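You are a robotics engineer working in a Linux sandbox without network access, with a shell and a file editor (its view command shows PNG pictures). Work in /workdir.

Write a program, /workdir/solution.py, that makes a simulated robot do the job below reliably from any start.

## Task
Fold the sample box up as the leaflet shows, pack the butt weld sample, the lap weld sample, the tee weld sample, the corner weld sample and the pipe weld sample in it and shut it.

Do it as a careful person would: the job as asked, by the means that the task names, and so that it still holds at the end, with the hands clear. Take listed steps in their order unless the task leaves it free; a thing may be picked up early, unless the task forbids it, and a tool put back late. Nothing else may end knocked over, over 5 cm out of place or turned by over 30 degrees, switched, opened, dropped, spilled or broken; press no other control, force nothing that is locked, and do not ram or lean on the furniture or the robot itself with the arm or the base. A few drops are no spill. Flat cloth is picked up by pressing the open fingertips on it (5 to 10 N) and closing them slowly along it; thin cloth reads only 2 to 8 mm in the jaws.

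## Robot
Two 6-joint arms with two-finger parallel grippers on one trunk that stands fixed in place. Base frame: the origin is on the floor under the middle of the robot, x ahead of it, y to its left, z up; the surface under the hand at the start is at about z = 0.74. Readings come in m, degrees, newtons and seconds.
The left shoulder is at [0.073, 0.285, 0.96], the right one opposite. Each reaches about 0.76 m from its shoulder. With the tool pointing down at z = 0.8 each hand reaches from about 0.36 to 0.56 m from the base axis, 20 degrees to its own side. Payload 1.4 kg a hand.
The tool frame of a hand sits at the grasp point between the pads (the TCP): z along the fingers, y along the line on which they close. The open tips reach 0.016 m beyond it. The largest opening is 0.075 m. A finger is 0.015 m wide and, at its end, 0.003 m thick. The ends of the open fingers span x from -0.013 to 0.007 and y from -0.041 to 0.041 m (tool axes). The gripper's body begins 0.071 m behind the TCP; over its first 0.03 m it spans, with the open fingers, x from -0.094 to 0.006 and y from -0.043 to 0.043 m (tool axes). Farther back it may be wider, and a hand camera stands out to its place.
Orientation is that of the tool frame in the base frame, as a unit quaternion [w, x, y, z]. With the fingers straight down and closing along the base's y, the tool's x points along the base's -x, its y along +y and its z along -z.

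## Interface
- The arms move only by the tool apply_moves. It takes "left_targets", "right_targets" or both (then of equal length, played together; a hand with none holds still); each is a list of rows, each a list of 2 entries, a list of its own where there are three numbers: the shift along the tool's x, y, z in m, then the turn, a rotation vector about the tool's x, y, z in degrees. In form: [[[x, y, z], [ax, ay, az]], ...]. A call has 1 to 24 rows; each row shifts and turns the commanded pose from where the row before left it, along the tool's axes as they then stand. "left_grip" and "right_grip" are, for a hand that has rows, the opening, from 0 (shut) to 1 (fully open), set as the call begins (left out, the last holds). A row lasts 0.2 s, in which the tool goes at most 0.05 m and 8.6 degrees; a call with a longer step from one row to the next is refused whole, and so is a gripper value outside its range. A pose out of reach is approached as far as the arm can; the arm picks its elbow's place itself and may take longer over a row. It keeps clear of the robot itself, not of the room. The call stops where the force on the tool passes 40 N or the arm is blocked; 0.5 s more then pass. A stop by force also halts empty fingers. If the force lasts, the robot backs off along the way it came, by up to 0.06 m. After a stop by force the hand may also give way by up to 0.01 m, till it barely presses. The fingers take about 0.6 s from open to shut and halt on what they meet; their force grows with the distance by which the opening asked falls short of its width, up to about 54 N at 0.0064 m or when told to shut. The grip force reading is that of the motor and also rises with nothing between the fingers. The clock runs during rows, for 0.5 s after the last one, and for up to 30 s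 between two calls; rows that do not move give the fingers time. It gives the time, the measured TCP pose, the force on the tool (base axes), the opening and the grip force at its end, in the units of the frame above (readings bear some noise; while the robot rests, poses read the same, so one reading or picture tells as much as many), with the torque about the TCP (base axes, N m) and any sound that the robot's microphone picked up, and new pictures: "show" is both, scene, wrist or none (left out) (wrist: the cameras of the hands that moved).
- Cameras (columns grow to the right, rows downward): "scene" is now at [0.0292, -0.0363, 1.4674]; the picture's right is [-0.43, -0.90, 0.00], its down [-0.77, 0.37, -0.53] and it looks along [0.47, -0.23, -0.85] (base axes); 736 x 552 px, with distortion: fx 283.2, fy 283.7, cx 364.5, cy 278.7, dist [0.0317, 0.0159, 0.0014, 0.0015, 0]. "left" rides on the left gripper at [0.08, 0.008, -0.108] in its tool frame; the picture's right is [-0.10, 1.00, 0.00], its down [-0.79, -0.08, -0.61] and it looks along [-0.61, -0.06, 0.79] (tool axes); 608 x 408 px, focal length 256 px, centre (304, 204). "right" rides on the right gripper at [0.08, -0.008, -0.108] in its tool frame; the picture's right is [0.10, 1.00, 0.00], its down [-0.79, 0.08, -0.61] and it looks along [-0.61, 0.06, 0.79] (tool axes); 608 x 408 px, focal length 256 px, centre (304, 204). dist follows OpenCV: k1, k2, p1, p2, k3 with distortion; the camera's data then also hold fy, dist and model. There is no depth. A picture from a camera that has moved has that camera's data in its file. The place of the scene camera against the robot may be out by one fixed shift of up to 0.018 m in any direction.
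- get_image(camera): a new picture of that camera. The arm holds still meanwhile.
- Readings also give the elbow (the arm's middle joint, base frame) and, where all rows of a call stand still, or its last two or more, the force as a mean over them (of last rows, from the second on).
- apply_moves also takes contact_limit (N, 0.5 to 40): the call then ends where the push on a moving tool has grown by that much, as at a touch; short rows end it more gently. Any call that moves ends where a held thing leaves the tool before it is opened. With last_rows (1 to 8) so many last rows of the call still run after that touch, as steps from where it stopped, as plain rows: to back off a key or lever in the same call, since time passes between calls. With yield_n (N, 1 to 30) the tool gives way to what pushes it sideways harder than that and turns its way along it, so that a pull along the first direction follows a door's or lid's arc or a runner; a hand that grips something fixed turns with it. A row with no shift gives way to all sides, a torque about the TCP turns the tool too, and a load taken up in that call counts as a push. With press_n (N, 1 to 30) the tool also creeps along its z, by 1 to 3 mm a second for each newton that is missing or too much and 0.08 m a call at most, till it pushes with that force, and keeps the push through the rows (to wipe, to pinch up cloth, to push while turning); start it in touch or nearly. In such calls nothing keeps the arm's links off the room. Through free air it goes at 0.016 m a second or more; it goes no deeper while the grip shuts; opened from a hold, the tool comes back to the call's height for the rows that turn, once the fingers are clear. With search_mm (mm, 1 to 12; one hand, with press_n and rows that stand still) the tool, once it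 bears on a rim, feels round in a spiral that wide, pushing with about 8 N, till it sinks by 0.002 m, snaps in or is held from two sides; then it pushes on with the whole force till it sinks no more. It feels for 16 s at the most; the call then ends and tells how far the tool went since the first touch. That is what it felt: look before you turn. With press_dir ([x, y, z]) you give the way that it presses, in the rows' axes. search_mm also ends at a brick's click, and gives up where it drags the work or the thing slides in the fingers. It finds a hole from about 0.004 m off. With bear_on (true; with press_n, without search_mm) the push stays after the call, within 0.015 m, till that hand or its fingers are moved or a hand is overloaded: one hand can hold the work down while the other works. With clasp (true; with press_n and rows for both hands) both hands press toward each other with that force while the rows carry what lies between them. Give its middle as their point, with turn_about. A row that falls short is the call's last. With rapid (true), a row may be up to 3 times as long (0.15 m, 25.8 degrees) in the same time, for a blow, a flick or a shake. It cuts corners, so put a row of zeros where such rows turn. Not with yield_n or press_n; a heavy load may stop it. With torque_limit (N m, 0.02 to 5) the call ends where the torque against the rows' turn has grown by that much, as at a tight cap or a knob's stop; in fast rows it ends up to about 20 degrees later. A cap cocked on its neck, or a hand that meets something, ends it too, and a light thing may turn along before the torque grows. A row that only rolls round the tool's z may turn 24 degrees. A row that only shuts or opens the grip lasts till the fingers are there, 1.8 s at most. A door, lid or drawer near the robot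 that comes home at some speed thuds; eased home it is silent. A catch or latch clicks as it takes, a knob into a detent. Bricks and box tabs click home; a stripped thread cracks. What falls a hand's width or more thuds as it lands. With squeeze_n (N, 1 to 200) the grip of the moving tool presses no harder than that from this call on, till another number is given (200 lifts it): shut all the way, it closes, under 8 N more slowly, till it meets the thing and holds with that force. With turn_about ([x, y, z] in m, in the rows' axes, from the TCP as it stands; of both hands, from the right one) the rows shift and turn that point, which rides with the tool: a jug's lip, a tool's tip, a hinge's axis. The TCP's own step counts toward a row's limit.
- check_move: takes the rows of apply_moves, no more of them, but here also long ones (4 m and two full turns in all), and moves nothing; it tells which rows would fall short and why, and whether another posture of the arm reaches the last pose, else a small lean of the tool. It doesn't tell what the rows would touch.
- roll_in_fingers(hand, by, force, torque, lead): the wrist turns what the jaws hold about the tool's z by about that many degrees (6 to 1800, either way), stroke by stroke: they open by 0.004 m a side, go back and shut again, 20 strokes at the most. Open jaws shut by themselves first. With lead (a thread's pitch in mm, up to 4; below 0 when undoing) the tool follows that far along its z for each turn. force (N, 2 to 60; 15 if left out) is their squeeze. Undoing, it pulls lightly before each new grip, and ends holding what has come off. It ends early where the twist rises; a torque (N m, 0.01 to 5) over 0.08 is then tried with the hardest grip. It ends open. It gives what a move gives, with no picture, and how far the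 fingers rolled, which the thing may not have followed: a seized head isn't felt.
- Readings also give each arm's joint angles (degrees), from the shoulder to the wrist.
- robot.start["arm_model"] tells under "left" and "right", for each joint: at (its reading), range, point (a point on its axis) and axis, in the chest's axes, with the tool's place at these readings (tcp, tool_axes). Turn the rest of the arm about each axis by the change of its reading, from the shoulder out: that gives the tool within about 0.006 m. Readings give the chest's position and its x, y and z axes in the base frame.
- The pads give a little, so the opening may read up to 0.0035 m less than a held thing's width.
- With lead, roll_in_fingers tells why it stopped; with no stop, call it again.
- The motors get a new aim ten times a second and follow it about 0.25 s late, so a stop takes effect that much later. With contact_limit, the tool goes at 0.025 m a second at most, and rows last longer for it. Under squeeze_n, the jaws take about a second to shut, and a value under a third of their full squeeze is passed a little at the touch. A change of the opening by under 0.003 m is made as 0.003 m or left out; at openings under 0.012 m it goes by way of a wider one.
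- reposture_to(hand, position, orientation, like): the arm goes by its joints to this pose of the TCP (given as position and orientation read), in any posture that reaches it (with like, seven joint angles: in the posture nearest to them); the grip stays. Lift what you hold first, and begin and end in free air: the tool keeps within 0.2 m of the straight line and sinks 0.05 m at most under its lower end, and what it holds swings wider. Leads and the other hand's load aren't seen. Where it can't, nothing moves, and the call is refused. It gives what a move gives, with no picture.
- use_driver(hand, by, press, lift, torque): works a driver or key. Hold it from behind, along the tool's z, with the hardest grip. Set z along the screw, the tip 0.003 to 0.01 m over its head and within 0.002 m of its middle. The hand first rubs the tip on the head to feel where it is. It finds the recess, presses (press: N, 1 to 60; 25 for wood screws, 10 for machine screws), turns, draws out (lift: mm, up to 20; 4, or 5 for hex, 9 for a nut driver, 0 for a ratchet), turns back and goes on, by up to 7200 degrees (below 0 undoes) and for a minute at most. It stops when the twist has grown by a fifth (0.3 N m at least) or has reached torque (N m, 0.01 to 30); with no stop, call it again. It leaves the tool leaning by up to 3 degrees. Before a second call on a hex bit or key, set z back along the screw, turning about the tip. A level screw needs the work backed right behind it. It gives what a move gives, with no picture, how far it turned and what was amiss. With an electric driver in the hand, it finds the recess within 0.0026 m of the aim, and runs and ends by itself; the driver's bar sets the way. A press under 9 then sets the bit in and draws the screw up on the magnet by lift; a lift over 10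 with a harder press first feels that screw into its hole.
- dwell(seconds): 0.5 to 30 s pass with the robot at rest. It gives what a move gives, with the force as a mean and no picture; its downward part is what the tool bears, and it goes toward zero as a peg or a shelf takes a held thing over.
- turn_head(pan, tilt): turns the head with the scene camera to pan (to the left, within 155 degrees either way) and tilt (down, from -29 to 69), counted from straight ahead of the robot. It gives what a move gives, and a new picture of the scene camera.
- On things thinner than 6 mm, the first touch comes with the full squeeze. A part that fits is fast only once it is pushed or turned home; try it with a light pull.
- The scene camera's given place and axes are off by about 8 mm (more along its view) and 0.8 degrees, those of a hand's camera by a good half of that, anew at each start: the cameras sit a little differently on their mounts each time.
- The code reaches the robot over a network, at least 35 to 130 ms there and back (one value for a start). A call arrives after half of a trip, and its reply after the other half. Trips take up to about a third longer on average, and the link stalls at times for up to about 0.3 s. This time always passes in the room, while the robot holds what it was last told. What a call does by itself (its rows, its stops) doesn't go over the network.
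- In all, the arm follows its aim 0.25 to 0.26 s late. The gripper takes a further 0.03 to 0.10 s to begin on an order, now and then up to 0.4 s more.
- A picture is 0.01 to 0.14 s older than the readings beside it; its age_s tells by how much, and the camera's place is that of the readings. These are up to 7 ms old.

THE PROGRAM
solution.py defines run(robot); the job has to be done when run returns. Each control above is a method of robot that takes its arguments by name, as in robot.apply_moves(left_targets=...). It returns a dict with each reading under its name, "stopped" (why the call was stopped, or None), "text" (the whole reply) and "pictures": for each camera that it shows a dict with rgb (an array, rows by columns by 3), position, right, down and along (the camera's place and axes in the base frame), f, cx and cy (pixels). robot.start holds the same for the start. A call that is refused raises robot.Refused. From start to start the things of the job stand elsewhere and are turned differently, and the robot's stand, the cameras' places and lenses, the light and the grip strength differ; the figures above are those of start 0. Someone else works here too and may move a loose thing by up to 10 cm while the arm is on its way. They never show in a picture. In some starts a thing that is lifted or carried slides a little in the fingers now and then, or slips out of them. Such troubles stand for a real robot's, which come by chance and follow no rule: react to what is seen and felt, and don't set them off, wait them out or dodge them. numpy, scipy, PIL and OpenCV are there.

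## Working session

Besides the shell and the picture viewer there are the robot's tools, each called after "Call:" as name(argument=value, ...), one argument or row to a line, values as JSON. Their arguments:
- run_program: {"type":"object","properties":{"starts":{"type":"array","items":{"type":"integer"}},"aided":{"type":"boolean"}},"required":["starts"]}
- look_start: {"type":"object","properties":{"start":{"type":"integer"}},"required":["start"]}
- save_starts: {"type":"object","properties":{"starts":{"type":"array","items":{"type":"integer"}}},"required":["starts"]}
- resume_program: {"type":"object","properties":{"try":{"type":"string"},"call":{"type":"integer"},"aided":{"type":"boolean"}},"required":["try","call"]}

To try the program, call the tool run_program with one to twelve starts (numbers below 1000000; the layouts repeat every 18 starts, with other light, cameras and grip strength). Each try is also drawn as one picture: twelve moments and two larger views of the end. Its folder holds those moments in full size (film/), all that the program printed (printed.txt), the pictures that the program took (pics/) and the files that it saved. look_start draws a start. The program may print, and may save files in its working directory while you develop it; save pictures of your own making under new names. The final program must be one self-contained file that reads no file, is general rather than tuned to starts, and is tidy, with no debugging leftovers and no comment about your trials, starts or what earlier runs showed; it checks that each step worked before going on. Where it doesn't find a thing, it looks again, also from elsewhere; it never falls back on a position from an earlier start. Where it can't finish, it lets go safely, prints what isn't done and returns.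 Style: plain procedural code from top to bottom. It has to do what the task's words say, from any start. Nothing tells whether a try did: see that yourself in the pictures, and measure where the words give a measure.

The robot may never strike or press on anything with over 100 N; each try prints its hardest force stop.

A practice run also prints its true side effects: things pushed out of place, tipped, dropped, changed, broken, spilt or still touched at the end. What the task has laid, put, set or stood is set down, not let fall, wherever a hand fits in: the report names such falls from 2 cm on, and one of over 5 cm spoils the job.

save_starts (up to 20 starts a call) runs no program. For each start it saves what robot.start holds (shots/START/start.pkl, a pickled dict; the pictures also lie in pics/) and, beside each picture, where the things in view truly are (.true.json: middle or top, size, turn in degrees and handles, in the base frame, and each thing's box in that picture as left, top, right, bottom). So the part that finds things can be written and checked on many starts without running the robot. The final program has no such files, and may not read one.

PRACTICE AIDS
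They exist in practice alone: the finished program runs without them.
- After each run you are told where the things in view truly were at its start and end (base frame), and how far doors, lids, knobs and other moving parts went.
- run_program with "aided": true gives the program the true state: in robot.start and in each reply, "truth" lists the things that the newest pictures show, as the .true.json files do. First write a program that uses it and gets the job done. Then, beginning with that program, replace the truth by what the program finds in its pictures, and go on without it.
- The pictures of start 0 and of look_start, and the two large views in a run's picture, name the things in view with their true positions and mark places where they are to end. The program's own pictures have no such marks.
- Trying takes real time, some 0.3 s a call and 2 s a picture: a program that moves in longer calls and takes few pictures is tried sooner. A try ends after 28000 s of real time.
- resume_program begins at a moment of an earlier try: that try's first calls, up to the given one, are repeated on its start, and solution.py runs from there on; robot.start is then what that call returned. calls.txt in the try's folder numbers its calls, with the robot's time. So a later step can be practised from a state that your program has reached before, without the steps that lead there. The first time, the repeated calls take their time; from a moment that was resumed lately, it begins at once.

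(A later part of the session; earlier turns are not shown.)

```bash
cd /workdir/src; cat c_box.py d_see.py h_track.py
```

```text
# The blank's panels in mm: parent, a point on the crease, the way out from it, and the outline.
# u runs away from the robot, v from the lid to the front wall; the base's middle is the origin.
def oblong(u, v0, v1):
    return [(-u, v0), (u, v0), (u, v1), (-u, v1)]


PANELS = {
    "base": (None, (0, 0), (0, 1), oblong(91.4, -74, 74)),
    "front wall": ("base", (0, 74), (0, 1), oblong(92.2, 74, 127.1)),
    "wall top": ("front wall", (0, 127.1), (0, 1), oblong(88, 127.1, 134)),
    "inner wall": ("wall top", (0, 134), (0, 1), oblong(88, 134, 185.5)),
    "back wall": ("base", (0, -74), (0, -1), oblong(92.2, -127.1, -74)),
    "lid": ("back wall", (0, -127.1), (0, -1), oblong(87, -265.1, -127.1)),
    "flap": ("lid", (0, -265.1), (0, -1), [(-83, -265.1), (-70, -309.3), (70, -309.3), (83, -265.1)])}
for name, m in (("far", 1), ("near", -1)):
    PANELS[name + " side"] = ("base", (91.4 * m, 0), (m, 0), [(91.4 * m, -70.6), (144.8 * m, -70.6), (144.8 * m, 70.6), (91.4 * m, 70.6)])
    PANELS[name + " wing"] = ("lid", (87 * m, -212), (m, 0), [(u * m, v) for u, v in (
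        (87, -134), (104, -142), (118, -158), (131.3, -184), (131.3, -243), (87, -260))])
    for end, n in (("front", 1), ("back", -1)):
        PANELS[f"{name} {end} ear"] = (name + " side", (118 * m, 70.6 * n), (0, n), [(u * m, v * n) for u, v in (
            (94.6, 70.6), (142.8, 70.6), (142.8, 111), (132, 129.4), (94.6, 129.4))])


def crease(name):
    """A point on the panel's crease and the way out from it, on the flat blank."""
    return np.r_[np.array(PANELS[name][1]) / 1000, CARD / 2], np.r_[PANELS[name][2], 0.0]


def folded(name, angles):
    """Turn and shift that take points of the flat blank to where this panel stands at these crease angles."""
    if name == "base":
        return np.eye(3), np.zeros(3)
    R, t = folded(PANELS[name][0], angles)
    point, out = crease(name)
    turn = rot(np.cross(out, UP), angles.get(name, 0))
    return R @ turn, t + R @ (point - turn @ point)


def outline(name, angles):
    R, t = folded(name, angles)
    flat = np.array(PANELS[name][3]) / 1000
    return np.column_stack([flat, np.full(len(flat), CARD / 2)]) @ R.T + t


def at(tip, z, x, force=(0, 0, 0), point=TIP):
    """An aim for the tool from the place of its tip, its axes and its push, all in the box's frame."""
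    origin, B = S["frame"]
    R, F = B @ axes(z, x), B @ np.asarray(force, float)
    return origin + B @ np.asarray(tip, float) - R @ point, R, np.r_[F, np.cross(R @ point, F)]


def on_table(point):
    """A point of the box's frame in the base frame."""
    return S["frame"][0] + S["frame"][1] @ point


def frame_of(place):
    """Origin and axes of the box's frame from its x, y and yaw."""
    return np.array([place[0], place[1], TABLE]), rot(UP, place[2])


def place_of(frame):
    return np.array([frame[0][0], frame[0][1], np.degrees(np.arctan2(frame[1][1, 0], frame[1][0, 0]))])


# The cut edges of each panel on the flat blank (mm), with the card to their left.
CUTS = {
    "front wall": [[(92.2, 76), (92.2, 126)], [(-92.2, 126), (-92.2, 76)]],
    "back wall": [[(92.2, -126), (92.2, -76)], [(-92.2, -76), (-92.2, -126)]],
    "inner wall": [[(88, 137), (88, 181)], [(-88, 181), (-88, 137)], [(30, 183), (-30, 183)], [(65, 185.2), (36, 185.2)], [(-36, 185.2), (-65, 185.2)]],
    "flap": [[(-82, -269), (-70, -309.3), (70, -309.3), (82, -269)]]}
for name, (parent, point, out, corners) in PANELS.items():
    if name.startswith(("far", "near")):
        line = corners[1:3] if "side" in name else corners + corners[:1] if "ear" in name[4:] else corners
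        line = line[1:] if "ear" in name[4:] else line
        CUTS[name] = [line if cv2.contourArea(np.float32(corners), True) > 0 else line[::-1]]
SLOTS = [[(35, 66.4), (66, 66.4)], [(-35, 66.4), (-66, 66.4)]]
CUT, FOLD, SLOT, RIM, BAND = range(5)


def list_marks():
    """Points every 6 mm along all cuts, creases and slots: their panel, place, way across the line, and kind."""
    lines = [(name, line, CUT) for name in CUTS for line in CUTS[name]] + [("base", line, SLOT) for line in SLOTS]
    for name, (parent, point, out, corners) in PANELS.items():
        if parent:
            lines.append((name, [c for c in corners if abs(np.dot(np.subtract(c, point), out)) < 0.1], FOLD))
    marks = []
    for name, line, kind in lines:
        line = np.column_stack([np.array(line) / 1000, np.full(len(line), CARD / 2)])
        for a, b in zip(line, line[1:]):
            n = max(1, int(np.linalg.norm(b - a) / 0.006))
            marks += [(list(PANELS).index(name), a + (b - a) * s, np.cross(unit(b - a), UP), kind) for s in (np.arange(n) + 0.5) / n]
    return [np.array(column) for column in zip(*marks)]


MARK_PANEL, MARK_POINT, MARK_ACROSS, MARK_KIND = list_marks()
PARENT = np.array([list(PANELS).index(parent or "base") for parent, *_ in PANELS.values()])


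def stance(frame, angles):
    """Turn and shift of every panel in the base frame."""
    R, t = (np.array(column) for column in zip(*(folded(name, angles) for name in PANELS)))
    return frame[1] @ R, frame[0] + t @ frame[1].T


def placed(panels, panel, points):
    return np.einsum("nij,nj->ni", panels[0][panel], points) + panels[1][panel]


def marks_in_view(eye, frame, angles):
    """The marks that no panel hides from the eye: panel, place on the flat blank, way along, look, and width (m)."""
    R, t = panels = stance(frame, angles)
    P = placed(panels, MARK_PANEL, MARK_POINT)
    sight = eye - P
    e = sight / np.linalg.norm(sight, axis=1)[:, None]
    across, face, parent_face = np.einsum("nij,nj->ni", R[MARK_PANEL], MARK_ACROSS), R[MARK_PANEL, :, 2], R[PARENT[MARK_PANEL], :, 2]
    inner, facing = (face * e).sum(1), (across * e).sum(1)
    bend = np.array([angles.get(name, 0) for name in PANELS])[MARK_PANEL]
    look = np.select([(MARK_KIND == CUT) & (facing < 0.2), (MARK_KIND == FOLD) & (abs(bend) < 25)], [RIM, BAND], MARK_KIND)
    seen = np.where((look == BAND) | (look == SLOT), inner > 0.25, True)
    seen &= (look != BAND) | ~np.isin(MARK_PANEL, [list(PANELS).index(n) for n in ("wall top", "inner wall")])
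    for k, (_, _, _, corners) in enumerate(PANELS.values()):
        start, way = (P - t[k]) @ R[k], sight @ R[k]
        s = (CARD / 2 - start[:, 2]) / np.where(abs(way[:, 2]) < 1e-9, 1e-9, way[:, 2])
        hit, corners = 1000 * (start + s[:, None] * way)[:, None, :2], np.array(corners, float)
        sides = np.roll(corners, -1, 0) - corners
        turns = sides[:, 0] * (hit - corners)[..., 1] - sides[:, 1] * (hit - corners)[..., 0]
        seen &= ~(((turns > 0).all(1) | (turns < 0).all(1)) & (s > 0.004) & (s < 1))
    lift = np.where(look == CUT, 0, np.sign(inner))[:, None] * face + (look == FOLD)[:, None] * np.sign((parent_face * e).sum(1))[:, None] * parent_face
    points = MARK_POINT + np.einsum("nji,nj->ni", R[MARK_PANEL], lift) * CARD / 2
    width = np.choose(look, [CARD * facing, 0, 0.003 * abs(inner), 0, 0.005 * np.sqrt(1 - np.minimum(facing ** 2, 1))])
    return MARK_PANEL[seen], points[seen], np.cross(UP, MARK_ACROSS)[seen], look[seen], width[seen]


def prepare(picture):
    """Add the picture's log brightness, its tint (0 for grey, 0.42 for card, 0.53 for wood) and a mask of all other things."""
    if "log" not in picture:
        rgb = cv2.GaussianBlur(picture["rgb"].astype(np.float32), (0, 0), 0.8) + 4
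        tint = np.log(rgb[..., 0] / rgb[..., 2])
        tint -= np.median(tint[tint < 0.33])
        other = cv2.morphologyEx(((tint < 0.22) | (tint > 0.9)).astype(np.uint8), cv2.MORPH_OPEN, np.ones((7, 7)))
        picture.update(log=np.log(picture["rgb"].astype(np.float32).mean(2) + 8), tint=tint, hidden=cv2.dilate(other, np.ones((5, 5))).astype(np.float32))
    return picture


def likeness(look, slope, curve):
    """How much a slope and a curvature of the log brightness resemble a mark of this look; below zero where they don't."""
    dark, edge = np.maximum(curve, 0), abs(slope)
    return np.select([look == CUT, look == SLOT, look == BAND, look == RIM],
                     [2 * np.tanh(dark / 0.1) - 0.5, 2 * np.tanh(dark / 0.1) - 0.5, np.tanh(curve / 0.02) - 0.2, np.tanh((edge / 0.03) ** 2) - 0.3],
                     0.5 * np.tanh((edge / 0.03) ** 2) - 0.2)


def scan_marks(cam, frame, angles, reach, only=None):
    """Rate the picture across each visible mark, up to reach (m) to either side."""
    panel, points, along, look, width = marks_in_view(cam["position"], frame, angles)
    panels = stance(frame, angles)
    P = placed(panels, panel, points)
    depth = (P - cam["position"]) @ cam["along"]
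    pixels = project(cam, P)
    tangent = project(cam, placed(panels, panel, points + 0.0016 * along)) - pixels
    outward = project(cam, placed(panels, panel, points + 0.0016 * np.cross(along, UP))) - pixels
    length, scale = np.linalg.norm(tangent, axis=1), cam["f"] / np.maximum(depth, 0.01)
    keep = (depth > 0.05) & (pixels > 0).all(1) & (pixels < cam["log"].shape[::-1]).all(1) & (length > 0.0005 * scale)
    if only is not None:
        keep &= np.isin(panel, [list(PANELS).index(name) for name in only])
    panel, points, look, width, pixels, tangent, outward, length, scale = (a[keep] for a in (panel, points, look, width, pixels, tangent, outward, length, scale))
    normals = tangent[:, ::-1] * [1, -1] / length[:, None]
    normals *= np.where((normals * outward).sum(1) < 0, -1, 1)[:, None]
    step = np.maximum(0.4, 0.25 * width * scale)
    n = int(min(np.max(reach * scale / step, initial=0), 120)) + 8
    grid = pixels[:, None, None] + (normals * step[:, None])[:, None, None] * np.arange(-n, n + 1)[:, None, None] + tangent[:, None, None] * np.arange(-2, 3)[:, None]
    light, tint = (map_coordinates(cam[key], [grid[..., 1], grid[..., 0]], order=1, mode="nearest").mean(2) for key in ("log", "tint"))
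    hidden = map_coordinates(cam["hidden"], [grid[..., 2, 1], grid[..., 2, 0]], order=0, cval=1)
    rating = likeness(look[:, None], 2 * gaussian_filter1d(light, 2, axis=1, order=1), 4 * gaussian_filter1d(light - light[:, n:n + 1], 2, axis=1, order=2))
    rating += 0.7 * (look == RIM)[:, None] * np.tanh(np.maximum(gaussian_filter1d(tint, 2, axis=1, order=1), 0) ** 2 / 0.009 ** 2)
    rating[gaussian_filter1d(hidden, 2, axis=1) > 0.1] = 0
    return dict(panel=panel, points=points, look=look, pixels=pixels, normals=normals, step=step, scale=scale, rating=rating,
                offsets=np.arange(-n, n + 1) * step[:, None], clear=hidden[:, n] == 0)


def best_matches(scan, reach):
    """For each mark the best place within about reach (m): panel, point, pixel, the pixel's normal and a weight."""
    rating, window = scan["rating"], np.maximum(reach * scan["scale"], 1.2)[:, None]
    best = (rating * np.exp(-0.5 * (scan["offsets"] / window) ** 2) * (abs(scan["offsets"]) < 1.5 * window)).argmax(1).clip(1, rating.shape[1] - 2)
    rows = np.arange(len(best))
    before, peak, after = (rating[rows, best + k] for k in (-1, 0, 1))
    offset = scan["offsets"][rows, best] + scan["step"] * np.clip(0.5 * (before - after) / np.minimum(before - 2 * peak + after, -1e-6), -1, 1)
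    good = (peak > 0.15) & scan["clear"]
    return [a[good] for a in (scan["panel"], scan["points"], scan["pixels"] + scan["normals"] * offset[:, None], scan["normals"], peak)]


def misses(cam, panels, match):
    return ((project(cam, placed(panels, match[0], match[1])) - match[2]) * match[3]).sum(1)


def softened(cam, panels, match, scale=1):
    miss = misses(cam, panels, match) / scale
    return np.sqrt(match[4]) * np.sign(miss) * np.sqrt(np.log1p(miss ** 2))


def nudged(frame, x):
    """The frame shifted by x[:3] (m) and turned by x[3:6] (deg)."""
    return frame[0] + x[:3], cv2.Rodrigues(np.radians(x[3:6]))[0] @ frame[1]


def slide_to_fit(cam, frame, angles, shift, turn, only=None):
    """Try all shifts and turns on the table up to these, and give the frame that suits the picture best."""
    scan = scan_marks(cam, frame, angles, 1.4 * shift + 0.002 * turn, only)
    P = placed(stance(frame, angles), scan["panel"], scan["points"])
    moves = [[0.001, 0, 0], [0, 0.001, 0], np.cross(UP, P - frame[0]) * np.radians(1)]
    rates = np.array([((project(cam, P + move) - scan["pixels"]) * scan["normals"]).sum(1) / scan["step"] for move in moves], np.float32)
    rating = gaussian_filter1d(maximum_filter1d(scan["rating"], 5, axis=1), 1.5, axis=1)
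    rating = np.pad(rating, [(0, 0), (1, 1)]).astype(np.float32)
    shifts, turns = np.arange(-1000 * shift, 1000 * shift + 0.1, 1.5), np.arange(-turn, turn + 0.1, 1)
    trials = np.stack(np.meshgrid(shifts, shifts, turns), -1).reshape(-1, 3).astype(np.float32)
    scores = np.concatenate([rating[np.arange(len(P)), np.clip(np.rint(part @ rates).astype(int) + rating.shape[1] // 2, 0, rating.shape[1] - 1)].sum(1)
                             for part in np.array_split(trials, 20)])
    x, y, yaw = trials[np.argmax(scores - 3 * ((trials / [1000 * shift, 1000 * shift, turn]) ** 2).sum(1))]
    return nudged(frame, np.array([x / 1000, y / 1000, 0, 0, 0, yaw]))


def carried_by(name):
    """The panel and all that hang on it."""
    return [name] + [n for child in PANELS if PANELS[child][0] == name for n in carried_by(child)]


def swing_to_fit(cam, frame, angles, options):
    """The angles, changed by that one of these options which suits the picture best."""
    def score(trial):
        scan = scan_marks(cam, frame, trial, 0.003)
        near = np.exp(-0.5 * (scan["offsets"] / np.maximum(0.0025 * scan["scale"], 1.2)[:, None]) ** 2)
        return ((gaussian_filter1d(scan["rating"], 2, axis=0) + 0.5) * near - 0.5).max(1)[scan["clear"]].sum() if len(near) else 0
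    return max(({**angles, **option} for option in options), key=score)


def span(name, low, high):
    return [{name: bend} for bend in np.arange(low, high + 0.1, 2.5)]


def refine(cam, frame, angles, spread, free, reaches):
    """Fit the frame and the free angles to the marks. Gives both, the spread of all that was fitted, and the last match."""
    spread = np.r_[spread, np.full(len(free), 6.0)]
    x = np.zeros(len(spread))

    def state(x):
        return nudged(frame, x), {**angles, **{name: angles.get(name, 0) + d for name, d in zip(free, x[6:])}}

    for reach in reaches:
        match = best_matches(scan_marks(cam, *state(x), 1.5 * reach), reach)
        x, doubt = solve(lambda y: softened(cam, stance(*state(y)), match, max(1, 300 * reach)), x, spread, 1e-3)
    return *state(x), doubt, match


def agreement(cam, frame, angles, only=None):
    """The sum of the ratings right on the marks, and their mean."""
    scan = scan_marks(cam, frame, angles, 0.002, only)
    rating = np.where(abs(scan["offsets"]) <= np.maximum(0.001 * scan["scale"], 0.9)[:, None], scan["rating"], -1).max(1, initial=-1)[scan["clear"]]
    return rating.sum(), rating.sum() / (len(rating) + 5)


CELL, CORNER, CELLS = 0.003, np.array([-0.15, -0.9]), (400, 540)


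def from_above(cam, image, z=TABLE):
    """The image laid out on a level plane: rows along x, columns along y."""
    cells = CORNER + CELL * np.indices(CELLS).reshape(2, -1).T
    pixels = project(cam, np.column_stack([cells, np.full(len(cells), z)])).reshape(*CELLS, 2).astype(np.float32)
    return cv2.remap(image, pixels, None, cv2.INTER_LINEAR)


def silhouette(eye, frame, angles):
    """What the box hides of the table from the eye, as a square of cells about the box's origin."""
    mask = np.zeros((241, 241), np.float32)
    for name in PANELS:
        P = frame[0] + outline(name, angles) @ frame[1].T
        P = eye + (P - eye) * (eye[2] - TABLE) / (eye[2] - P[:, 2:])
        cv2.fillPoly(mask, [np.int32(16 * (120 + (P - frame[0])[:, 1::-1] / CELL))], 1, shift=4)
    return mask


def search_table(cam, angles):
    """The frame at which the box's dull silhouette stands out best from the wood."""
    tint, seen = from_above(cam, cam["tint"]), (from_above(cam, 1 - cam["hidden"]) > 0.99).astype(np.float32)
    local = cv2.GaussianBlur(tint * seen, (0, 0), 8) / (cv2.GaussianBlur(seen, (0, 0), 8) + 1e-3)
    contrast = np.clip(tint - local, -0.05, 0.05) * seen
    found = []
    for yaw in np.arange(-75, 76, 2.5):
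        mask = silhouette(cam["position"], frame_of((0.33, 0.1, yaw)), angles)
        score = cv2.matchTemplate(contrast, cv2.GaussianBlur(mask, (0, 0), 5) - cv2.GaussianBlur(mask, (0, 0), 1), cv2.TM_CCORR)
        cell = np.unravel_index(score.argmax(), score.shape)
        found.append((score.max(), *(CORNER + CELL * (np.array(cell) + 120)), yaw))
    return frame_of(max(found)[1:])


SIDES = ("far side", "near side")
# Poses from which a hand's camera overlooks the box: the tip (m) in the box's frame, the fingers' way and the camera's side.
OUTLOOKS = {"left": [((0, 0.05, 0.15), (0, 0, -1), (0, 1, 0)), ((-0.03, 0.06, 0.16), (0, 0, -1), (-1, 0, 0)), ((0.02, 0.1, 0.14), (0, -0.3, -1), (-0.5, 1, 0))],
            "right": [((-0.085, -0.16, 0.17), (0.27, 0, -1), (-1, 0, 0)), ((0, -0.22, 0.2), (0, 0.1, -1), (0, -1, 0)), ((-0.06, -0.2, 0.17), (0.2, 0.2, -1), (-1, -1, 0))]}
CLOSE_LOOKS = {"front wall": ((0, 0.14, 0.12), -UP, (0, 1, 0)), "far wing": ((0.09, -0.17, 0.14), (0.15, 0, -1), (0, -1, 0))}
for name, m in (("far", 1), ("near", -1)):
    CLOSE_LOOKS[name + " side"] = (0.1 * m, 0, 0.12), -UP, (0, 1, 0)
    for end, n in (("front", 1), ("back", -1)):
        CLOSE_LOOKS[f"{name} {end} ear"] = (0.056 * m, 0.075 * n, 0.1), -UP, (-1, 0, 0)


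def see_box(hand, *choices):
    """Measure the box's place in this hand's newest picture, and from each list of choices the angles that suit. Tells whether that worked."""
    prepare(S["last"]["pictures"][hand])
    cam, angles, free = hand_camera(hand, S["last"]), S["angles"], [name for options in choices for name in options[0]]
    steady = [name for name in PANELS if not any(name in carried_by(loose) for loose in free)]
    frame = slide_to_fit(cam, S["frame"], angles, 0.021, 6, steady)
    for options in choices:
        angles = swing_to_fit(cam, frame, angles, options)
    names = free + [name for name in SIDES if name not in free and angles.get(name, 0) > 25]
    frame, angles, spread, _ = refine(cam, frame, angles, [0.005, 0.005, 0.002, 0.7, 0.7, 2], names, (0.003, 0.002, 0.0012))
    strength, mean = agreement(cam, frame, angles)
    if strength < 60 or mean < 0.3 or max(spread[:2]) > 0.002 or any(agreement(cam, frame, angles, carried_by(next(iter(options[0]))))[0] < 3 for options in choices):
        return False
    S["frame"], S["angles"] = frame_of(place_of(frame)), angles
    return True


def raised(hand, height=0.88):
    p, R, _ = S["aim"][hand]
    return np.r_[p[:2], max(p[2], height)], R


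def overlook(hand, *choices):
    """Look at the box from one outlook after the other, till it is measured."""
    for outlook in [CLOSE_LOOKS[name] for options in choices for name in options[0] if name in CLOSE_LOOKS] + OUTLOOKS[hand]:
        go(**{hand: [raised(hand), at(*outlook)]}, show="wrist", rest=3)
        if see_box(hand, *choices):
            return
    raise RuntimeError("the box is not where it was")


def look(hand, *choices):
    """Measure the box in the hand's newest picture, else from elsewhere."""
    if not (hand in S["last"].get("pictures", {}) and see_box(hand, *choices)):
        overlook(hand, *choices)


def park(*hands):
    go(**{hand: [raised(hand), PARK[hand]] for hand in hands}, rest=0)


def let_go():
    """Open the hands where they stand, draw them back and park them. The right one gets a second turn, in case the left was in its way."""
    for hand in ("right", "left", "right"):
        for stage in range(3):
            with suppress(*MISHAPS):
                p, R = true_pose(hand)
                S["aim"][hand] = p, R, NO_FORCE
                if stage == 0 and p[2] < 0.87:
                    go(**{hand: (p, R)}, grips={hand: np.clip(S["last"][hand + "_width"] / 0.075 + 0.15, 0.3, 1)}, rest=3)
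                elif stage == 1 and p[2] < 0.87:
                    go(**{hand: (p - 0.05 * R[:, 2] + 0.02 * UP, R)}, step=0.015, rest=0)
                elif stage == 2 and np.linalg.norm(p - PARK[hand][0]) > 0.03:
                    park(hand)
                    anchor(hand)


def find_box(hand, *choices):
    """Seek the box all over the table with the scene camera, then measure it from near."""
    park(*HANDS)
    frame = box_in_scene(scene_camera(), 0.2)
    if frame is not None:
        S["frame"] = frame_of(place_of(frame))
    overlook(hand, *choices)


def see_to(what, act, done, hand, *choices, tries=4):
    """Act till the step is done. After a mishap, let go and find the box again."""
    lost = False
    for _ in range(tries):
        try:
            if lost:
                find_box(hand, *choices)
            lost = False
            if not done():
                act()
            if done():
                return
        except MISHAPS as mishap:
            print(f"{what}: {mishap}")
            lost = True
            let_go()
    raise RuntimeError(f"could not {what}")


def off_place(place, shift, turn):
    now = place_of(S["frame"])
    return apart(now, place) > shift or abs(now[2] - place[2]) > turn


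def pressing(hand, spot, height, press=0, pull=np.zeros(3)):
    """An aim for a shut hand whose tips bear on the card at a spot of the table."""
    R, force = axes(-UP, [0, 1, 0]) if hand == "left" else axes([0, 0.25, -1], [0, -1, 0]), pull - press * UP
    return np.r_[spot[:2], TABLE + height] - R @ TIP, R, np.r_[force, np.cross(R @ TIP, force)]


def drag(place):
    """Press a shut hand on each end of the card and slide it to this place, watching it with the scene camera."""
    outward, press = np.clip(0.265 - on_table([0, -0.235, 0])[0], 0.01, 0.06), 5
    ends = {"left": (0, 0.15 if angle("front wall") < 5 else 0.02, 0), "right": (outward, -0.235, 0)}
    spots = {hand: on_table(ends[hand]) for hand in HANDS}
    go(**{hand: [raised(hand), pressing(hand, spots[hand], 0.14), pressing(hand, spots[hand], 0.015)] for hand in HANDS}, grips=dict.fromkeys(HANDS, 0), squeeze_n=20, rest=0)
    go(**{hand: pressing(hand, spots[hand], -0.003) for hand in HANDS}, step=0.004)
    levels = {hand: np.clip(tip_of(hand)[2] - TABLE, -0.001, 0.008) for hand in HANDS}
    for _ in range(5):
        start, tracks = place_of(S["frame"]), {}
        frames = [frame_of(p) for p in np.linspace(start, place, int(max(apart(start, place) / 0.008, abs(start[2] - place[2]) / 1.5)) + 4)]
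        for hand in HANDS:
            way = np.array([origin + B @ ends[hand] for origin, B in frames])
            way -= way[0]
            pull = 0.5 * press * way[-1] / max(np.linalg.norm(way[-1]), 0.006)
            tracks[hand] = [pressing(hand, spots[hand] + step, levels[hand], press, pull * min(k / 2, 1)) for k, step in enumerate(way)]
            spots[hand] = spots[hand] + way[-1]
        play(tracks)
        seen = box_in_scene(scene_camera(), 0.2)
        S["frame"] = frame_of(place if seen is None else place_of(seen))
        if not off_place(place, 0.005, 2) or any(apart(tip_of(hand), on_table(ends[hand])) > 0.035 for hand in HANDS):
            break
    go(**{hand: (true_pose(hand)[0] + 0.002 * UP, S["aim"][hand][1]) for hand in HANDS}, rest=1)
    go(**{hand: raised(hand) for hand in HANDS}, rest=0)
    park("right")
    overlook("left")


def bring_to(place, shift=0.018, turn=7):
    """Drag the box to this place where it stands too far from it."""
    for _ in range(3):
        if off_place(place, shift, turn):
            drag(np.array(place))
    if off_place(place, shift + 0.006, turn + 2):
        raise RuntimeError("the box would not slide")
```

```bash
cd /workdir/src; cat t13.py; python3 t13.py 062_start1 355 377 lr "back wall" lid flap; python3 t13.py 062_start6 361 383 lr "back wall" lid flap
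```

```text
exec(open('/workdir/src/w.py').read())
run=sys.argv[1]; S.update(pickle.load(open(f'/workdir/runs/{run}/cal.pkl','rb')))
st,calls=tape(run); hands=[h for h in HANDS if h[0] in sys.argv[4]]
for i in range(int(sys.argv[2]),int(sys.argv[3])+1):
    r=calls[i-1][1]; T=things(r)
    if 'sample box' in T: fr=true_frame(r)
    if 'left_width' not in r: continue
    o=f"{i} t{r['time_s']:.1f} box {1000*fr[0][0]:.0f},{1000*fr[0][1]:.0f},{(place_of(fr)[2]):.1f}"+''.join(f" {n[:6]}={T[n]['now']:.0f}" for n in sys.argv[5:] if n in T)
    for h in hands:
        p,R=true_pose(h,r); tip=p+R@TIP
        o+=f" | {h[0]} inbox {np.round(1000*fr[1].T@(tip-fr[0]),0)} F{np.round(r[h+'_wrist_force'],0)} w{1000*r[h+'_width']:.0f}"
    print(o)
355 t882.1 box 351,134,-4.0 back w=18 lid=-1 flap=60 | l inbox [-93. 225. 194.] F[-0. -0. -0.] w26 | r inbox [ -94. -160.  167.] F[-2. -3.  0.] w60
356 t889.8 box 351,134,-4.0 lid=-1 flap=60 | l inbox [ -7. 103.  88.] F[1. 0. 0.] w0 | r inbox [ -19. -289.   40.] F[0. 0. 0.] w0
357 t890.9 box 351,134,-4.0 lid=-1 flap=60 | l inbox [-13.  71.  68.] F[0. 0. 0.] w0 | r inbox [ -10. -288.   38.] F[-1. -1.  0.] w0
358 t892.3 box 351,134,-4.0 lid=-1 flap=60 | l inbox [-8. 71. 57.] F[-0.  3.  4.] w0 | r inbox [ -10. -288.   38.] F[0. 0. 0.] w0
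359 t893.7 box 351,134,-4.0 lid=-1 flap=60 | l inbox [-8. 72. 55.] F[2. 1. 9.] w0 | r inbox [ -10. -288.   38.] F[-1. -0.  0.] w0
360 t898.0 box 351,134,-4.0 lid=11 flap=59 | l inbox [-8. 72. 55.] F[ 2.  1. 10.] w0 | r inbox [  -7. -133.  122.] F[-1. -2. -1.] w0
361 t900.6 box 351,134,-4.0 back w=90 lid=16 | l inbox [-8. 72. 55.] F[ 1.  2. 10.] w0 | r inbox [ -9. -76.  78.] F[-1. -3.  1.] w72
362 t902.4 box 351,134,-4.0 back w=90 lid=37 | l inbox [-8. 72. 55.] F[ 0.  2. 10.] w0 | r inbox [ -6. -55.  74.] F[-2. -3.  2.] w72
363 t903.8 box 351,134,-4.0 back w=90 lid=37 | l inbox [  2. 118.  69.] F[-2. -1.  0.] w0 | r inbox [ -6. -55.  74.] F[-2. -3.  2.] w72
364 t906.9 box 351,134,-4.0 back w=90 lid=59 flap=59 | l inbox [ -5.  95. 110.] F[ 2.  2. -1.] w0 | r inbox [ -6. -47.  62.] F[-1. -2.  2.] w72
365 t908.7 box 351,134,-4.0 back w=90 lid=60 flap=59 | l inbox [ -6.  83. 105.] F[ 1.  0. -1.] w0 | r inbox [ -6. -47.  62.] F[-2. -2.  3.] w72
366 t910.5 box 351,134,-4.0 back w=90 lid=60 flap=78 | l inbox [-6. 69. 97.] F[0. 2. 2.] w0 | r inbox [ -6. -47.  61.] F[-2. -2.  4.] w72
367 t912.2 box 351,134,-4.0 back w=90 lid=61 flap=94 | l inbox [-6. 61. 91.] F[1. 3. 1.] w0 | r inbox [ -6. -47.  61.] F[-2. -4.  3.] w72
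368 t914.4 box 351,134,-4.0 back w=86 lid=75 flap=86 | l inbox [-5. 61. 79.] F[0. 4. 3.] w0 | r inbox [ -6. -49.  53.] F[-2. -4.  6.] w72
369 t916.2 box 351,134,-4.0 back w=88 lid=72 flap=89 | l inbox [-3. 68. 65.] F[1. 4. 3.] w0 | r inbox [ -6. -48.  54.] F[-2. -6. 10.] w72
370 t918.5 box 351,134,-4.0 back w=90 lid=80 flap=60 | l inbox [-6. 86. 65.] F[-2. -1.  1.] w0 | r inbox [ -6. -47.  47.] F[-2. -1.  2.] w72
371 t920.7 box 351,134,-4.0 back w=90 lid=80 flap=60 | l inbox [-6. 54. 86.] F[0. 0. 0.] w0 | r inbox [ -6. -46.  48.] F[-1. -1.  0.] w72
372 t923.5 box 351,134,-4.0 back w=87 lid=91 flap=10 | l inbox [-8. 53. 60.] F[-1.  4. 11.] w0 | r inbox [ -6. -46.  48.] F[-0. -1.  0.] w72
373 t928.1 box 351,134,-4.0 back w=87 lid=91 flap=7 | l inbox [-8. 53. 60.] F[-1.  4. 10.] w0 | r inbox [ -6. -45.  48.] F[-1. -1.  0.] w72
374 t930.0 box 351,134,-4.0 back w=86 lid=76 flap=26 | l inbox [ -3.  52. 101.] F[ 0.  1. -0.] w0 | r inbox [ -4. -73.  89.] F[2. 2. 0.] w72
375 t933.2 box 351,134,-4.0 lid=63 flap=26 | l inbox [-94. 220. 192.] F[-0. -0. -1.] w0 | r inbox [ -46. -464.  194.] F[ 0.  0. -0.] w72
376 t937.8 box 351,134,-4.0 lid=63 flap=26 | l inbox [-95. 223. 194.] F[-0. -1. -0.] w0 | r inbox [ -47. -467.  195.] F[-0.  0. -1.] w72
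377 t941.1 box 351,134,-4.0 back w=83 lid=63 flap=26 | l inbox [-95. 223. 194.] F[-0. -1. -1.] w0 | r inbox [ -93. -158.  168.] F[-1. -1. -1.] w72
361 t883.2 box 337,124,-2.0 back w=19 lid=-1 flap=60 | l inbox [-75. 234. 194.] F[1. 0. 0.] w26 | r inbox [ -84. -155.  168.] F[-0. -1. -0.] w43
362 t889.7 box 337,124,-2.0 lid=-1 flap=60 | l inbox [  2. 106.  87.] F[-1.  1.  0.] w0 | r inbox [  -9. -283.   40.] F[-0.  0.  0.] w0
363 t890.7 box 337,124,-2.0 lid=-1 flap=60 | l inbox [-3. 74. 68.] F[ 1. -0.  1.] w0 | r inbox [  -2. -283.   38.] F[-0. -0.  1.] w0
364 t892.1 box 337,124,-2.0 lid=-1 flap=60 | l inbox [ 2. 74. 58.] F[-1.  2.  6.] w0 | r inbox [  -2. -283.   38.] F[0. 0. 0.] w0
365 t893.5 box 337,124,-2.0 lid=-1 flap=60 | l inbox [ 2. 75. 57.] F[ 0.  2. 11.] w0 | r inbox [  -2. -283.   38.] F[ 0. -0.  1.] w0
366 t897.7 box 337,124,-2.0 back w=63 lid=7 flap=59 | l inbox [ 2. 75. 56.] F[ 1.  1. 12.] w0 | r inbox [   1. -125.  124.] F[-0. -1. -1.] w0
367 t900.3 box 337,124,-2.0 back w=90 lid=16 | l inbox [ 2. 75. 56.] F[ 0.  2. 12.] w0 | r inbox [ -0. -72.  78.] F[-1. -3.  1.] w72
368 t902.1 box 337,124,-2.0 back w=90 lid=38 flap=59 | l inbox [ 2. 75. 56.] F[-0.  1. 12.] w0 | r inbox [  3. -51.  73.] F[-1. -3.  2.] w72
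369 t903.4 box 337,124,-2.0 back w=90 lid=38 | l inbox [ 11. 122.  70.] F[-0. -0.  1.] w0 | r inbox [  3. -51.  73.] F[-1. -2.  1.] w72
370 t906.4 box 337,125,-2.0 back w=90 lid=61 flap=59 | l inbox [  5.  96. 113.] F[ 2.  1. -1.] w0 | r inbox [  4. -44.  61.] F[-1. -2.  2.] w72
371 t908.2 box 337,125,-2.0 back w=90 lid=62 flap=59 | l inbox [  6.  85. 108.] F[1. 0. 1.] w0 | r inbox [  4. -44.  61.] F[-0. -2.  2.] w72
372 t910.0 box 337,125,-2.0 back w=90 lid=62 flap=74 | l inbox [  3.  70. 100.] F[-0.  2.  2.] w0 | r inbox [  4. -44.  61.] F[-0. -3.  2.] w72
373 t911.8 box 337,125,-2.0 back w=86 lid=69 flap=93 | l inbox [ 3. 60. 94.] F[0. 3. 2.] w0 | r inbox [  4. -46.  59.] F[-0. -2.  1.] w72
374 t914.0 box 337,124,-2.0 back w=86 lid=79 flap=94 | l inbox [ 4. 65. 76.] F[1. 3. 0.] w0 | r inbox [  4. -44.  50.] F[-1. -3.  6.] w72
375 t915.7 box 337,124,-2.0 back w=88 lid=92 flap=88 | l inbox [ 2. 67. 64.] F[1. 0. 2.] w0 | r inbox [  4. -43.  37.] F[-0. -1.  4.] w72
376 t917.9 box 337,124,-2.0 back w=88 lid=92 flap=88 | l inbox [ 4. 89. 67.] F[-2. -1. -0.] w0 | r inbox [  2. -43.  39.] F[ 0. -1.  1.] w72
377 t920.1 box 337,124,-2.0 back w=88 lid=92 flap=88 | l inbox [ 5. 57. 87.] F[ 2.  2. -0.] w0 | r inbox [  3. -41.  41.] F[-2. -1.  0.] w72
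378 t922.9 box 337,124,-2.0 back w=88 lid=95 flap=85 | l inbox [ 0. 60. 51.] F[-1.  2.  6.] w0 | r inbox [  3. -41.  42.] F[-0. -1. -1.] w72
379 t927.5 box 337,124,-2.0 back w=88 lid=95 flap=85 | l inbox [ 1. 60. 51.] F[-0.  3.  7.] w0 | r inbox [  3. -41.  42.] F[-0. -1.  1.] w72
380 t929.3 box 337,124,-2.0 back w=88 lid=95 flap=85 | l inbox [  6.  58. 100.] F[-1. -0. -1.] w0 | r inbox [  5. -67.  90.] F[1. 2. 0.] w72
381 t932.5 box 337,124,-2.0 lid=95 flap=85 | l inbox [-73. 232. 194.] F[ 0. -0. -1.] w0 | r inbox [ -52. -453.  193.] F[-0.  1. -1.] w72
382 t937.0 box 337,124,-2.0 lid=95 flap=85 | l inbox [-75. 235. 195.] F[-0. -0. -0.] w0 | r inbox [ -52. -456.  194.] F[-0.  0. -0.] w72
383 t940.2 box 337,124,-2.0 back w=88 lid=95 | l inbox [-74. 235. 196.] F[-0. -1. -2.] w0 | r inbox [ -84. -153.  168.] F[-0. -3. -1.] w72
```

```bash
cd /workdir/src; for a in "0 607 615" "10 341 349" "13 382 390" "27 334 342" "14 419 427" "4 376 384"; do set -- $a; echo == $1; python3 t13.py 062_start$1 $2 $3 lr "back wall" lid flap | cut -d' ' -f1,5- ; done
```

```text
== 0
607 back w=90 lid=64 flap=59 | l inbox [  0.  90. 114.] F[1. 1. 0.] w1 | r inbox [  1. -50.  59.] F[-1. -3.  1.] w72
608 back w=90 lid=65 flap=59 | l inbox [ -0.  79. 108.] F[ 0.  0. -1.] w1 | r inbox [  1. -50.  59.] F[ 0. -2.  2.] w72
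609 back w=90 lid=66 flap=66 | l inbox [ -2.  65. 100.] F[-1.  3.  1.] w1 | r inbox [  1. -50.  59.] F[-1. -2.  3.] w72
610 back w=87 lid=71 flap=86 | l inbox [-2. 59. 93.] F[-1.  5.  1.] w1 | r inbox [  1. -52.  57.] F[-1. -6.  4.] w72
611 back w=86 lid=75 flap=88 | l inbox [ 2. 58. 87.] F[0. 8. 9.] w1 | r inbox [  0. -54.  55.] F[-1. -7.  8.] w72
612 back w=90 lid=71 flap=94 | l inbox [ 5. 66. 70.] F[1. 7. 6.] w1 | r inbox [  0. -51.  56.] F[-1. -7. 12.] w72
613 back w=90 lid=70 flap=94 | l inbox [ 1. 83. 67.] F[-0. -1. -0.] w1 | r inbox [  1. -50.  58.] F[ 0. -6.  9.] w72
614 back w=90 lid=77 flap=60 | l inbox [-0. 48. 89.] F[ 2.  1. -1.] w1 | r inbox [  1. -48.  53.] F[-1. -3.  3.] w72
615 back w=88 lid=90 flap=11 | l inbox [-2. 48. 61.] F[-0.  4. 11.] w1 | r inbox [ -1. -48.  50.] F[-1. -1.  1.] w72
== 10
341 back w=90 lid=64 flap=59 | l inbox [  0.  91. 109.] F[ 1.  1. -0.] w0 | r inbox [ -1. -50.  58.] F[-1. -2.  3.] w72
342 back w=90 lid=64 flap=59 | l inbox [  2.  79. 106.] F[1. 0. 0.] w0 | r inbox [ -1. -50.  58.] F[-1. -3.  2.] w72
343 back w=90 lid=65 flap=72 | l inbox [-2. 65. 97.] F[-0.  4.  0.] w0 | r inbox [ -1. -50.  58.] F[-2. -3.  3.] w72
344 back w=86 lid=73 flap=87 | l inbox [-1. 56. 92.] F[1. 4. 3.] w0 | r inbox [ -1. -52.  57.] F[-0. -3.  1.] w72
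345 back w=86 lid=75 flap=89 | l inbox [ 4. 60. 78.] F[0. 6. 4.] w0 | r inbox [ -1. -52.  55.] F[-2. -8.  7.] w72
346 back w=90 lid=70 flap=95 | l inbox [ 4. 65. 68.] F[-1.  5.  7.] w0 | r inbox [ -1. -49.  56.] F[-2. -8. 12.] w72
347 back w=90 lid=70 flap=94 | l inbox [-1. 83. 64.] F[-2. -1. -0.] w0 | r inbox [ -1. -49.  57.] F[-1. -6.  7.] w72
348 back w=87 lid=82 flap=60 | l inbox [-2. 57. 82.] F[2. 4. 0.] w0 | r inbox [ -1. -47.  52.] F[-2. -3.  1.] w72
349 back w=87 lid=91 flap=1 | l inbox [-2. 59. 59.] F[-2. 10. 16.] w0 | r inbox [ -1. -46.  50.] F[-1. -2.  2.] w72
== 13
382 back w=90 lid=61 flap=58 | l inbox [ -3.  94. 110.] F[ 1.  1. -0.] w0 | r inbox [ -0. -48.  61.] F[ 0. -2.  3.] w72
383 back w=90 lid=62 flap=58 | l inbox [ -4.  81. 104.] F[ 1.  0. -0.] w0 | r inbox [ -0. -48.  61.] F[-1. -3.  3.] w72
384 back w=90 lid=62 flap=75 | l inbox [-5. 69. 96.] F[-1.  2.  1.] w0 | r inbox [ -0. -48.  61.] F[-2. -2.  2.] w72
385 back w=88 lid=66 flap=93 | l inbox [-5. 58. 91.] F[1. 2. 2.] w0 | r inbox [ -0. -49.  59.] F[-1. -1.  2.] w72
386 back w=86 lid=75 flap=86 | l inbox [-2. 61. 77.] F[1. 4. 3.] w0 | r inbox [ -1. -51.  54.] F[-2. -6.  6.] w72
387 back w=90 lid=70 flap=92 | l inbox [-1. 68. 64.] F[0. 5. 3.] w0 | r inbox [ -1. -48.  55.] F[-1. -7. 11.] w72
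388 back w=90 lid=80 flap=60 | l inbox [-4. 88. 62.] F[-1. -0. -1.] w0 | r inbox [  0. -46.  48.] F[-1. -2.  3.] w72
389 back w=90 lid=81 flap=60 | l inbox [-5. 54. 86.] F[1. 0. 1.] w0 | r inbox [  0. -46.  49.] F[-2. -2.  2.] w72
390 back w=88 lid=90 flap=5 | l inbox [-6. 52. 59.] F[-1.  4. 12.] w0 | r inbox [ -1. -45.  49.] F[-1. -1.  0.] w72
== 27
334 back w=90 lid=63 flap=60 | l inbox [  0.  92. 112.] F[2. 1. 0.] w0 | r inbox [  4. -47.  60.] F[-2. -2.  3.] w72
335 back w=90 lid=63 flap=60 | l inbox [ -0.  81. 107.] F[1. 1. 0.] w0 | r inbox [  4. -47.  60.] F[-1. -3.  1.] w72
336 back w=90 lid=64 flap=71 | l inbox [-2. 66. 99.] F[-0.  3.  1.] w0 | r inbox [  4. -47.  60.] F[-0. -3.  3.] w72
337 back w=86 lid=70 flap=89 | l inbox [-1. 56. 93.] F[1. 2. 1.] w0 | r inbox [  4. -49.  58.] F[-2. -2.  2.] w72
338 back w=86 lid=75 flap=88 | l inbox [ 3. 60. 79.] F[0. 5. 3.] w0 | r inbox [  3. -50.  55.] F[-2. -5.  8.] w72
339 back w=90 lid=70 flap=94 | l inbox [ 3. 66. 67.] F[-1.  4.  3.] w0 | r inbox [  4. -48.  56.] F[-2. -7. 12.] w72
340 back w=90 lid=70 flap=94 | l inbox [ 2. 86. 66.] F[-2. -0.  0.] w0 | r inbox [  4. -47.  57.] F[-1. -5.  8.] w72
341 back w=90 lid=70 flap=94 | l inbox [ 2. 61. 85.] F[1. 5. 1.] w0 | r inbox [  4. -46.  58.] F[-1. -6.  6.] w72
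342 back w=90 lid=71 flap=99 | l inbox [ 2. 65. 58.] F[-2.  8. 14.] w0 | r inbox [  4. -46.  58.] F[-2. -5.  4.] w72
== 14
419 back w=90 lid=57 flap=59 | l inbox [ -4.  89. 113.] F[ 2. -0. -1.] w0 | r inbox [ -7. -49.  65.] F[-2. -2.  2.] w72
420 back w=90 lid=57 flap=64 | l inbox [ -4.  78. 107.] F[ 1.  1. -0.] w0 | r inbox [ -6. -49.  65.] F[-1. -1.  2.] w72
421 back w=90 lid=57 flap=84 | l inbox [ -6.  64. 100.] F[0. 3. 1.] w0 | r inbox [ -6. -49.  64.] F[-1. -1.  3.] w72
422 back w=86 lid=65 flap=99 | l inbox [-6. 53. 93.] F[1. 2. 1.] w0 | r inbox [ -7. -51.  62.] F[ 0. -2.  3.] w72
423 back w=86 lid=76 flap=101 | l inbox [-7. 56. 76.] F[0. 3. 1.] w0 | r inbox [ -7. -49.  53.] F[-1. -3.  4.] w72
424 back w=87 lid=88 flap=91 | l inbox [-7. 61. 65.] F[0. 2. 2.] w0 | r inbox [ -6. -47.  41.] F[-1. -0.  4.] w72
425 back w=87 lid=88 flap=91 | l inbox [-5. 82. 68.] F[-1. -0. -0.] w0 | r inbox [ -7. -47.  43.] F[-0. -0.  0.] w72
426 back w=87 lid=88 flap=91 | l inbox [-5. 48. 88.] F[ 2.  0. -0.] w0 | r inbox [ -7. -47.  44.] F[ 0. -1. -1.] w72
427 back w=88 lid=94 flap=86 | l inbox [-9. 50. 52.] F[0. 0. 3.] w0 | r inbox [ -7. -47.  44.] F[-0. -1. -1.] w72
== 4
376 back w=90 lid=59 flap=58 | l inbox [ -8.  86. 108.] F[ 2.  1. -1.] w0 | r inbox [-15. -51.  63.] F[-1. -2.  2.] w72
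377 back w=90 lid=59 flap=67 | l inbox [ -9.  74. 102.] F[1. 2. 1.] w0 | r inbox [-15. -51.  63.] F[-0. -2.  2.] w72
378 back w=90 lid=59 flap=89 | l inbox [-9. 61. 95.] F[0. 3. 1.] w0 | r inbox [-15. -51.  63.] F[ 0. -3.  2.] w72
379 back w=85 lid=69 flap=99 | l inbox [-10.  52.  89.] F[-0.  3.  2.] w0 | r inbox [-15. -54.  60.] F[ 0. -2.  2.] w72
380 back w=86 lid=76 flap=107 | l inbox [-10.  53.  72.] F[ 1.  3. -1.] w0 | r inbox [-15. -52.  54.] F[-1. -4.  6.] w72
381 back w=87 lid=88 flap=90 | l inbox [-12.  61.  57.] F[-0.  2.  1.] w0 | r inbox [-15. -50.  42.] F[-1. -1.  6.] w72
382 back w=87 lid=89 flap=90 | l inbox [-9. 81. 64.] F[-2. -1. -0.] w0 | r inbox [-15. -49.  43.] F[ 0. -0.  2.] w72
383 back w=87 lid=89 flap=90 | l inbox [-10.  46.  84.] F[ 1.  1. -0.] w0 | r inbox [-15. -48.  44.] F[-1. -1.  1.] w72
384 back w=88 lid=95 flap=85 | l inbox [-13.  48.  50.] F[-1.  2.  7.] w0 | r inbox [-16. -49.  43.] F[-1. -1. -0.] w72
```

```bash
cd /workdir/src; ls ../runs | tail -50 | tr '\n' ' '; cat ../src_bak1/k_shut.py | sed -n 1,80p; cat log.py; cat w.py
```

```text
053_start16 053_start9 054_start16 054_start9 055_start16 055_start9 056_start9 057_start9 058_start0 058_start1 058_start10 058_start12 058_start13 058_start14 058_start17 058_start2 058_start4 058_start6 058_start7 058_start8 059_start10 059_start3 059_start8 060_start0 060_start6 060_start8 061_start0 061_start1 061_start11 061_start14 061_start15 061_start2 061_start3 061_start4 061_start5 061_start6 061_start7 061_start8 062_start0 062_start1 062_start10 062_start13 062_start14 062_start15 062_start2 062_start27 062_start35 062_start4 062_start6 062_start8 

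TUCK = [0.2, -sd(28), -cd(28)], [-1, 0, 0]
SPAN = 0.072
# The lid's way up and over: the back wall's and the lid's bend, the finger's place on the lid (mm), the hand's pitch and its push (N).
LIFT = ((14, 0, 120, 20, 0), (30, 0, 110, 22, 0.5), (50, 3, 90, 30, 1), (62, 6, 80, 33, 1))
SWING = ((70, 10, 72, 33, 1), (88, 25, 62, 30, 1.5))
LID_STATES = [{"back wall": wall, "lid": lid} for wall in range(10, 86, 5) for lid in range(0, min(wall + 21, 61), 10)]
LID_STATES += [{"back wall": 88, "lid": lid, "flap": min(lid + 5, 86)} for lid in range(50, 96, 3)]


def on_lid(wall, lid, reach, pitch, push=0, width=0):
    """The right hand's upper fingertip on the lid's outer face, reach (mm) from its crease."""
    R, t = folded("lid", {"back wall": wall, "lid": lid})
    tip = R @ [0, -0.1271 - reach / 1000, -0.002] + t
    return at(tip, [0, cd(pitch), -sd(pitch)], [-1, 0, 0], push * R[:, 2], TIP + [0, width / 2, 0])


def over_corner(lid, push):
    """One right fingertip on the lid and the other behind the upright back wall."""
    return on_lid(90, lid, 62, np.degrees(np.arcsin((0.062 * sd(lid) - 0.003 * cd(lid) + 0.001) / SPAN)), push, SPAN)


def on_front(v, z, push=0, press=0):
    """The shut left fingertips at (v, z) in mm by the front wall."""
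    return at([0, v / 1000, z / 1000], *TUCK, [0, -push, -press])


def lid_bend():
    return angle("back wall") + angle("lid")


def swing_lid():
    """Hold the front wall down and bring the lid over, till its flap hangs above that wall."""
    overlook("right", LID_STATES)
    low = lid_bend() < 70
    p, R, _ = on_lid(11, 0, 165, 20) if low else on_lid(45, 0, 80, 33)
    go(right=[raised("right"), (p + [0, -0.03, 0.08], R), (p + [0, -0.02, 0.02], R), (p, R)],
       left=[raised("left"), on_front(100, 90)], grips=dict.fromkeys(HANDS, 0), squeeze_n=30, rest=0)
    go(left=on_front(69, 68), step=0.02, rest=0)
    go(left=on_front(69, 54), step=0.004, rest=0)
    go(left=on_front(69, 57, 0, 8))
    if low:
        go(right=[on_lid(*stage) for stage in LIFT], step=0.012, rest=0)
    go(right=[on_lid(*stage, SPAN) for stage in SWING], grips={"right": SPAN / 0.075}, step=0.01, rest=0)
    go(right=over_corner(42, 1.5), step=0.006)
    go(left=[on_front(72, 62), on_front(115, 70)], rest=0)
    go(right=over_corner(64, 2), left=[on_front(120, 112), on_front(92, 112)], step=0.008)


def shut_lid():
    """Push the flap in behind the front wall, with the finger as a shoehorn, and press the lid home."""
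    swing_lid()
    for stage in ((80, 106, 0), (70, 94, 2), (62, 82, 3), (62, 61, 3)):
        go(left=on_front(*stage), step=0.004)
    go(right=over_corner(80, 5), step=0.003)
    go(left=[on_front(85, 68), on_front(80, 90), on_front(52, 85)], right=over_corner(83, 3), step=0.012)
    go(left=on_front(52, 54, 0, 3), step=0.004)
    S["robot"].dwell(seconds=SET_TIME)
    p, R, _ = over_corner(90, 0)
    go(right=(p - 0.06 * R[:, 2], R), left=on_front(52, 100), step=0.01, rest=0)
    park(*HANDS)
    S["robot"].dwell(seconds=SET_TIME)
    overlook("right", LID_STATES)


def shut_box():
    see_to("shut the lid", shut_lid, lambda: lid_bend() >= 173, "right", LID_STATES)
    park(*HANDS)
import sys,re
# usage: log.py RUN from to
run=sys.argv[1]; a=int(sys.argv[2]) if len(sys.argv)>2 else 0; b=int(sys.argv[3]) if len(sys.argv)>3 else 9999
n=0; prev={}
for l in open(f'/workdir/runs/{run}/log.txt'):
    l=l.rstrip()
    m=re.search(r'#(\d+)',l) or re.match(r'(?:!!|heard) (\d+)',l)
    if m: n=int(m.group(1))
    if l.startswith('['):
        toks=l.split(' '); out=[]
        for t in toks:
            if re.match(r'[A-Za-z]+=[-\d/]+$',t) and not t.startswith('t='):
                k,v=t.split('=')
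                if prev.get(k)==v or (k in prev and k in('Fside','Nside') and '/' not in v and abs(int(v)-int(prev[k].split('/')[0]))<4): continue
                prev[k]=v
            out.append(t)
        l=' '.join(out)
    l=l.replace("(the readings are from after the stop); the commanded pose is now the measured one","").replace("the force on the tool passed its limit at","force").replace("out of reach, approached as far as the arm can","OOR").replace("; the commanded pose is now the measured one","")
    if a<=n<=b: print(l[:210])
import sys,glob,pickle,json,time,os
sys.path.insert(0,'/workdir/dev')
from tp import tape,shots,sheet,bgr,label
for f in sorted(glob.glob('/workdir/src/[a-n]_*.py')): exec(compile(open(f).read(),f,'exec'))
exec(open('/workdir/dev/err9.py').read())
def things(r=None):
    return {t["name"].replace("sample box ", "").replace("left","far").replace("right","near").replace("lid flap","flap").replace("lid wing","wing"): t for t in (r or S["last"]).get("truth", [])}
def true_frame(r=None):
    T = things(r); t = T["sample box"]; yaw = t["yaw"] - 180
    if "lid" in T and abs(T.get("back wall", {}).get("now", 9)) < 3:
        d = np.array(T["lid"]["centre"]) - t["centre"]
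        yaw = (yaw + ((np.degrees(np.arctan2(d[1], d[0])) + 90 - yaw + 180) % 360 - 180) * 0.7)
    return np.array([t["centre"][0], t["centre"][1], 0.74]), rot(UP, yaw)
def start(s):
    st=pickle.load(open(f'/workdir/shots/{s}/start.pkl','rb')); st['truth']=json.load(open(f'/workdir/shots/{s}/pics/000_scene.true.json'))['things']
    return st
def truth_states(run):
    st,calls=tape(run); ang={}; out={}; fr=None
    for i,(n,r) in enumerate(calls):
        if isinstance(r,dict) and r.get('pictures'):
            T=things(r); ang.update({n:t['now'] for n,t in T.items() if n in PANELS and 'now' in t})
            if 'sample box' in T: fr=true_frame(r)
            out[i+1]=(r,fr,dict(ang))
    return out
COL={0:(0,0,255),1:(255,0,255),2:(255,0,0),3:(0,255,0),4:(255,255,0)}
def draw(cam,frame,angles,k=1.2,tag=''):
    im=cv2.resize(bgr(cam),None,fx=k,fy=k,interpolation=cv2.INTER_CUBIC)
    sc=scan_marks(cam,frame,angles,0.002)
    for p,l,c in zip(sc['pixels'],sc['look'],sc['clear']):
        if c: cv2.circle(im,tuple(np.int32(((p+0.5)*k-0.5)*16)),18,COL[l],-1,cv2.LINE_AA,4)
    return label(im,tag)
def camera(r,k):
    c=prepare(r['pictures'][k])
    return c if k=='scene' else hand_camera(k,r)
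def diff(f,fr):
    d=1000*(f[0]-fr[0]); w=np.degrees(Rot.from_matrix(f[1]@fr[1].T).as_rotvec())
    return f"{d[0]:5.1f}{d[1]:6.1f}{d[2]:5.1f} y{w[2]:4.1f}"
```

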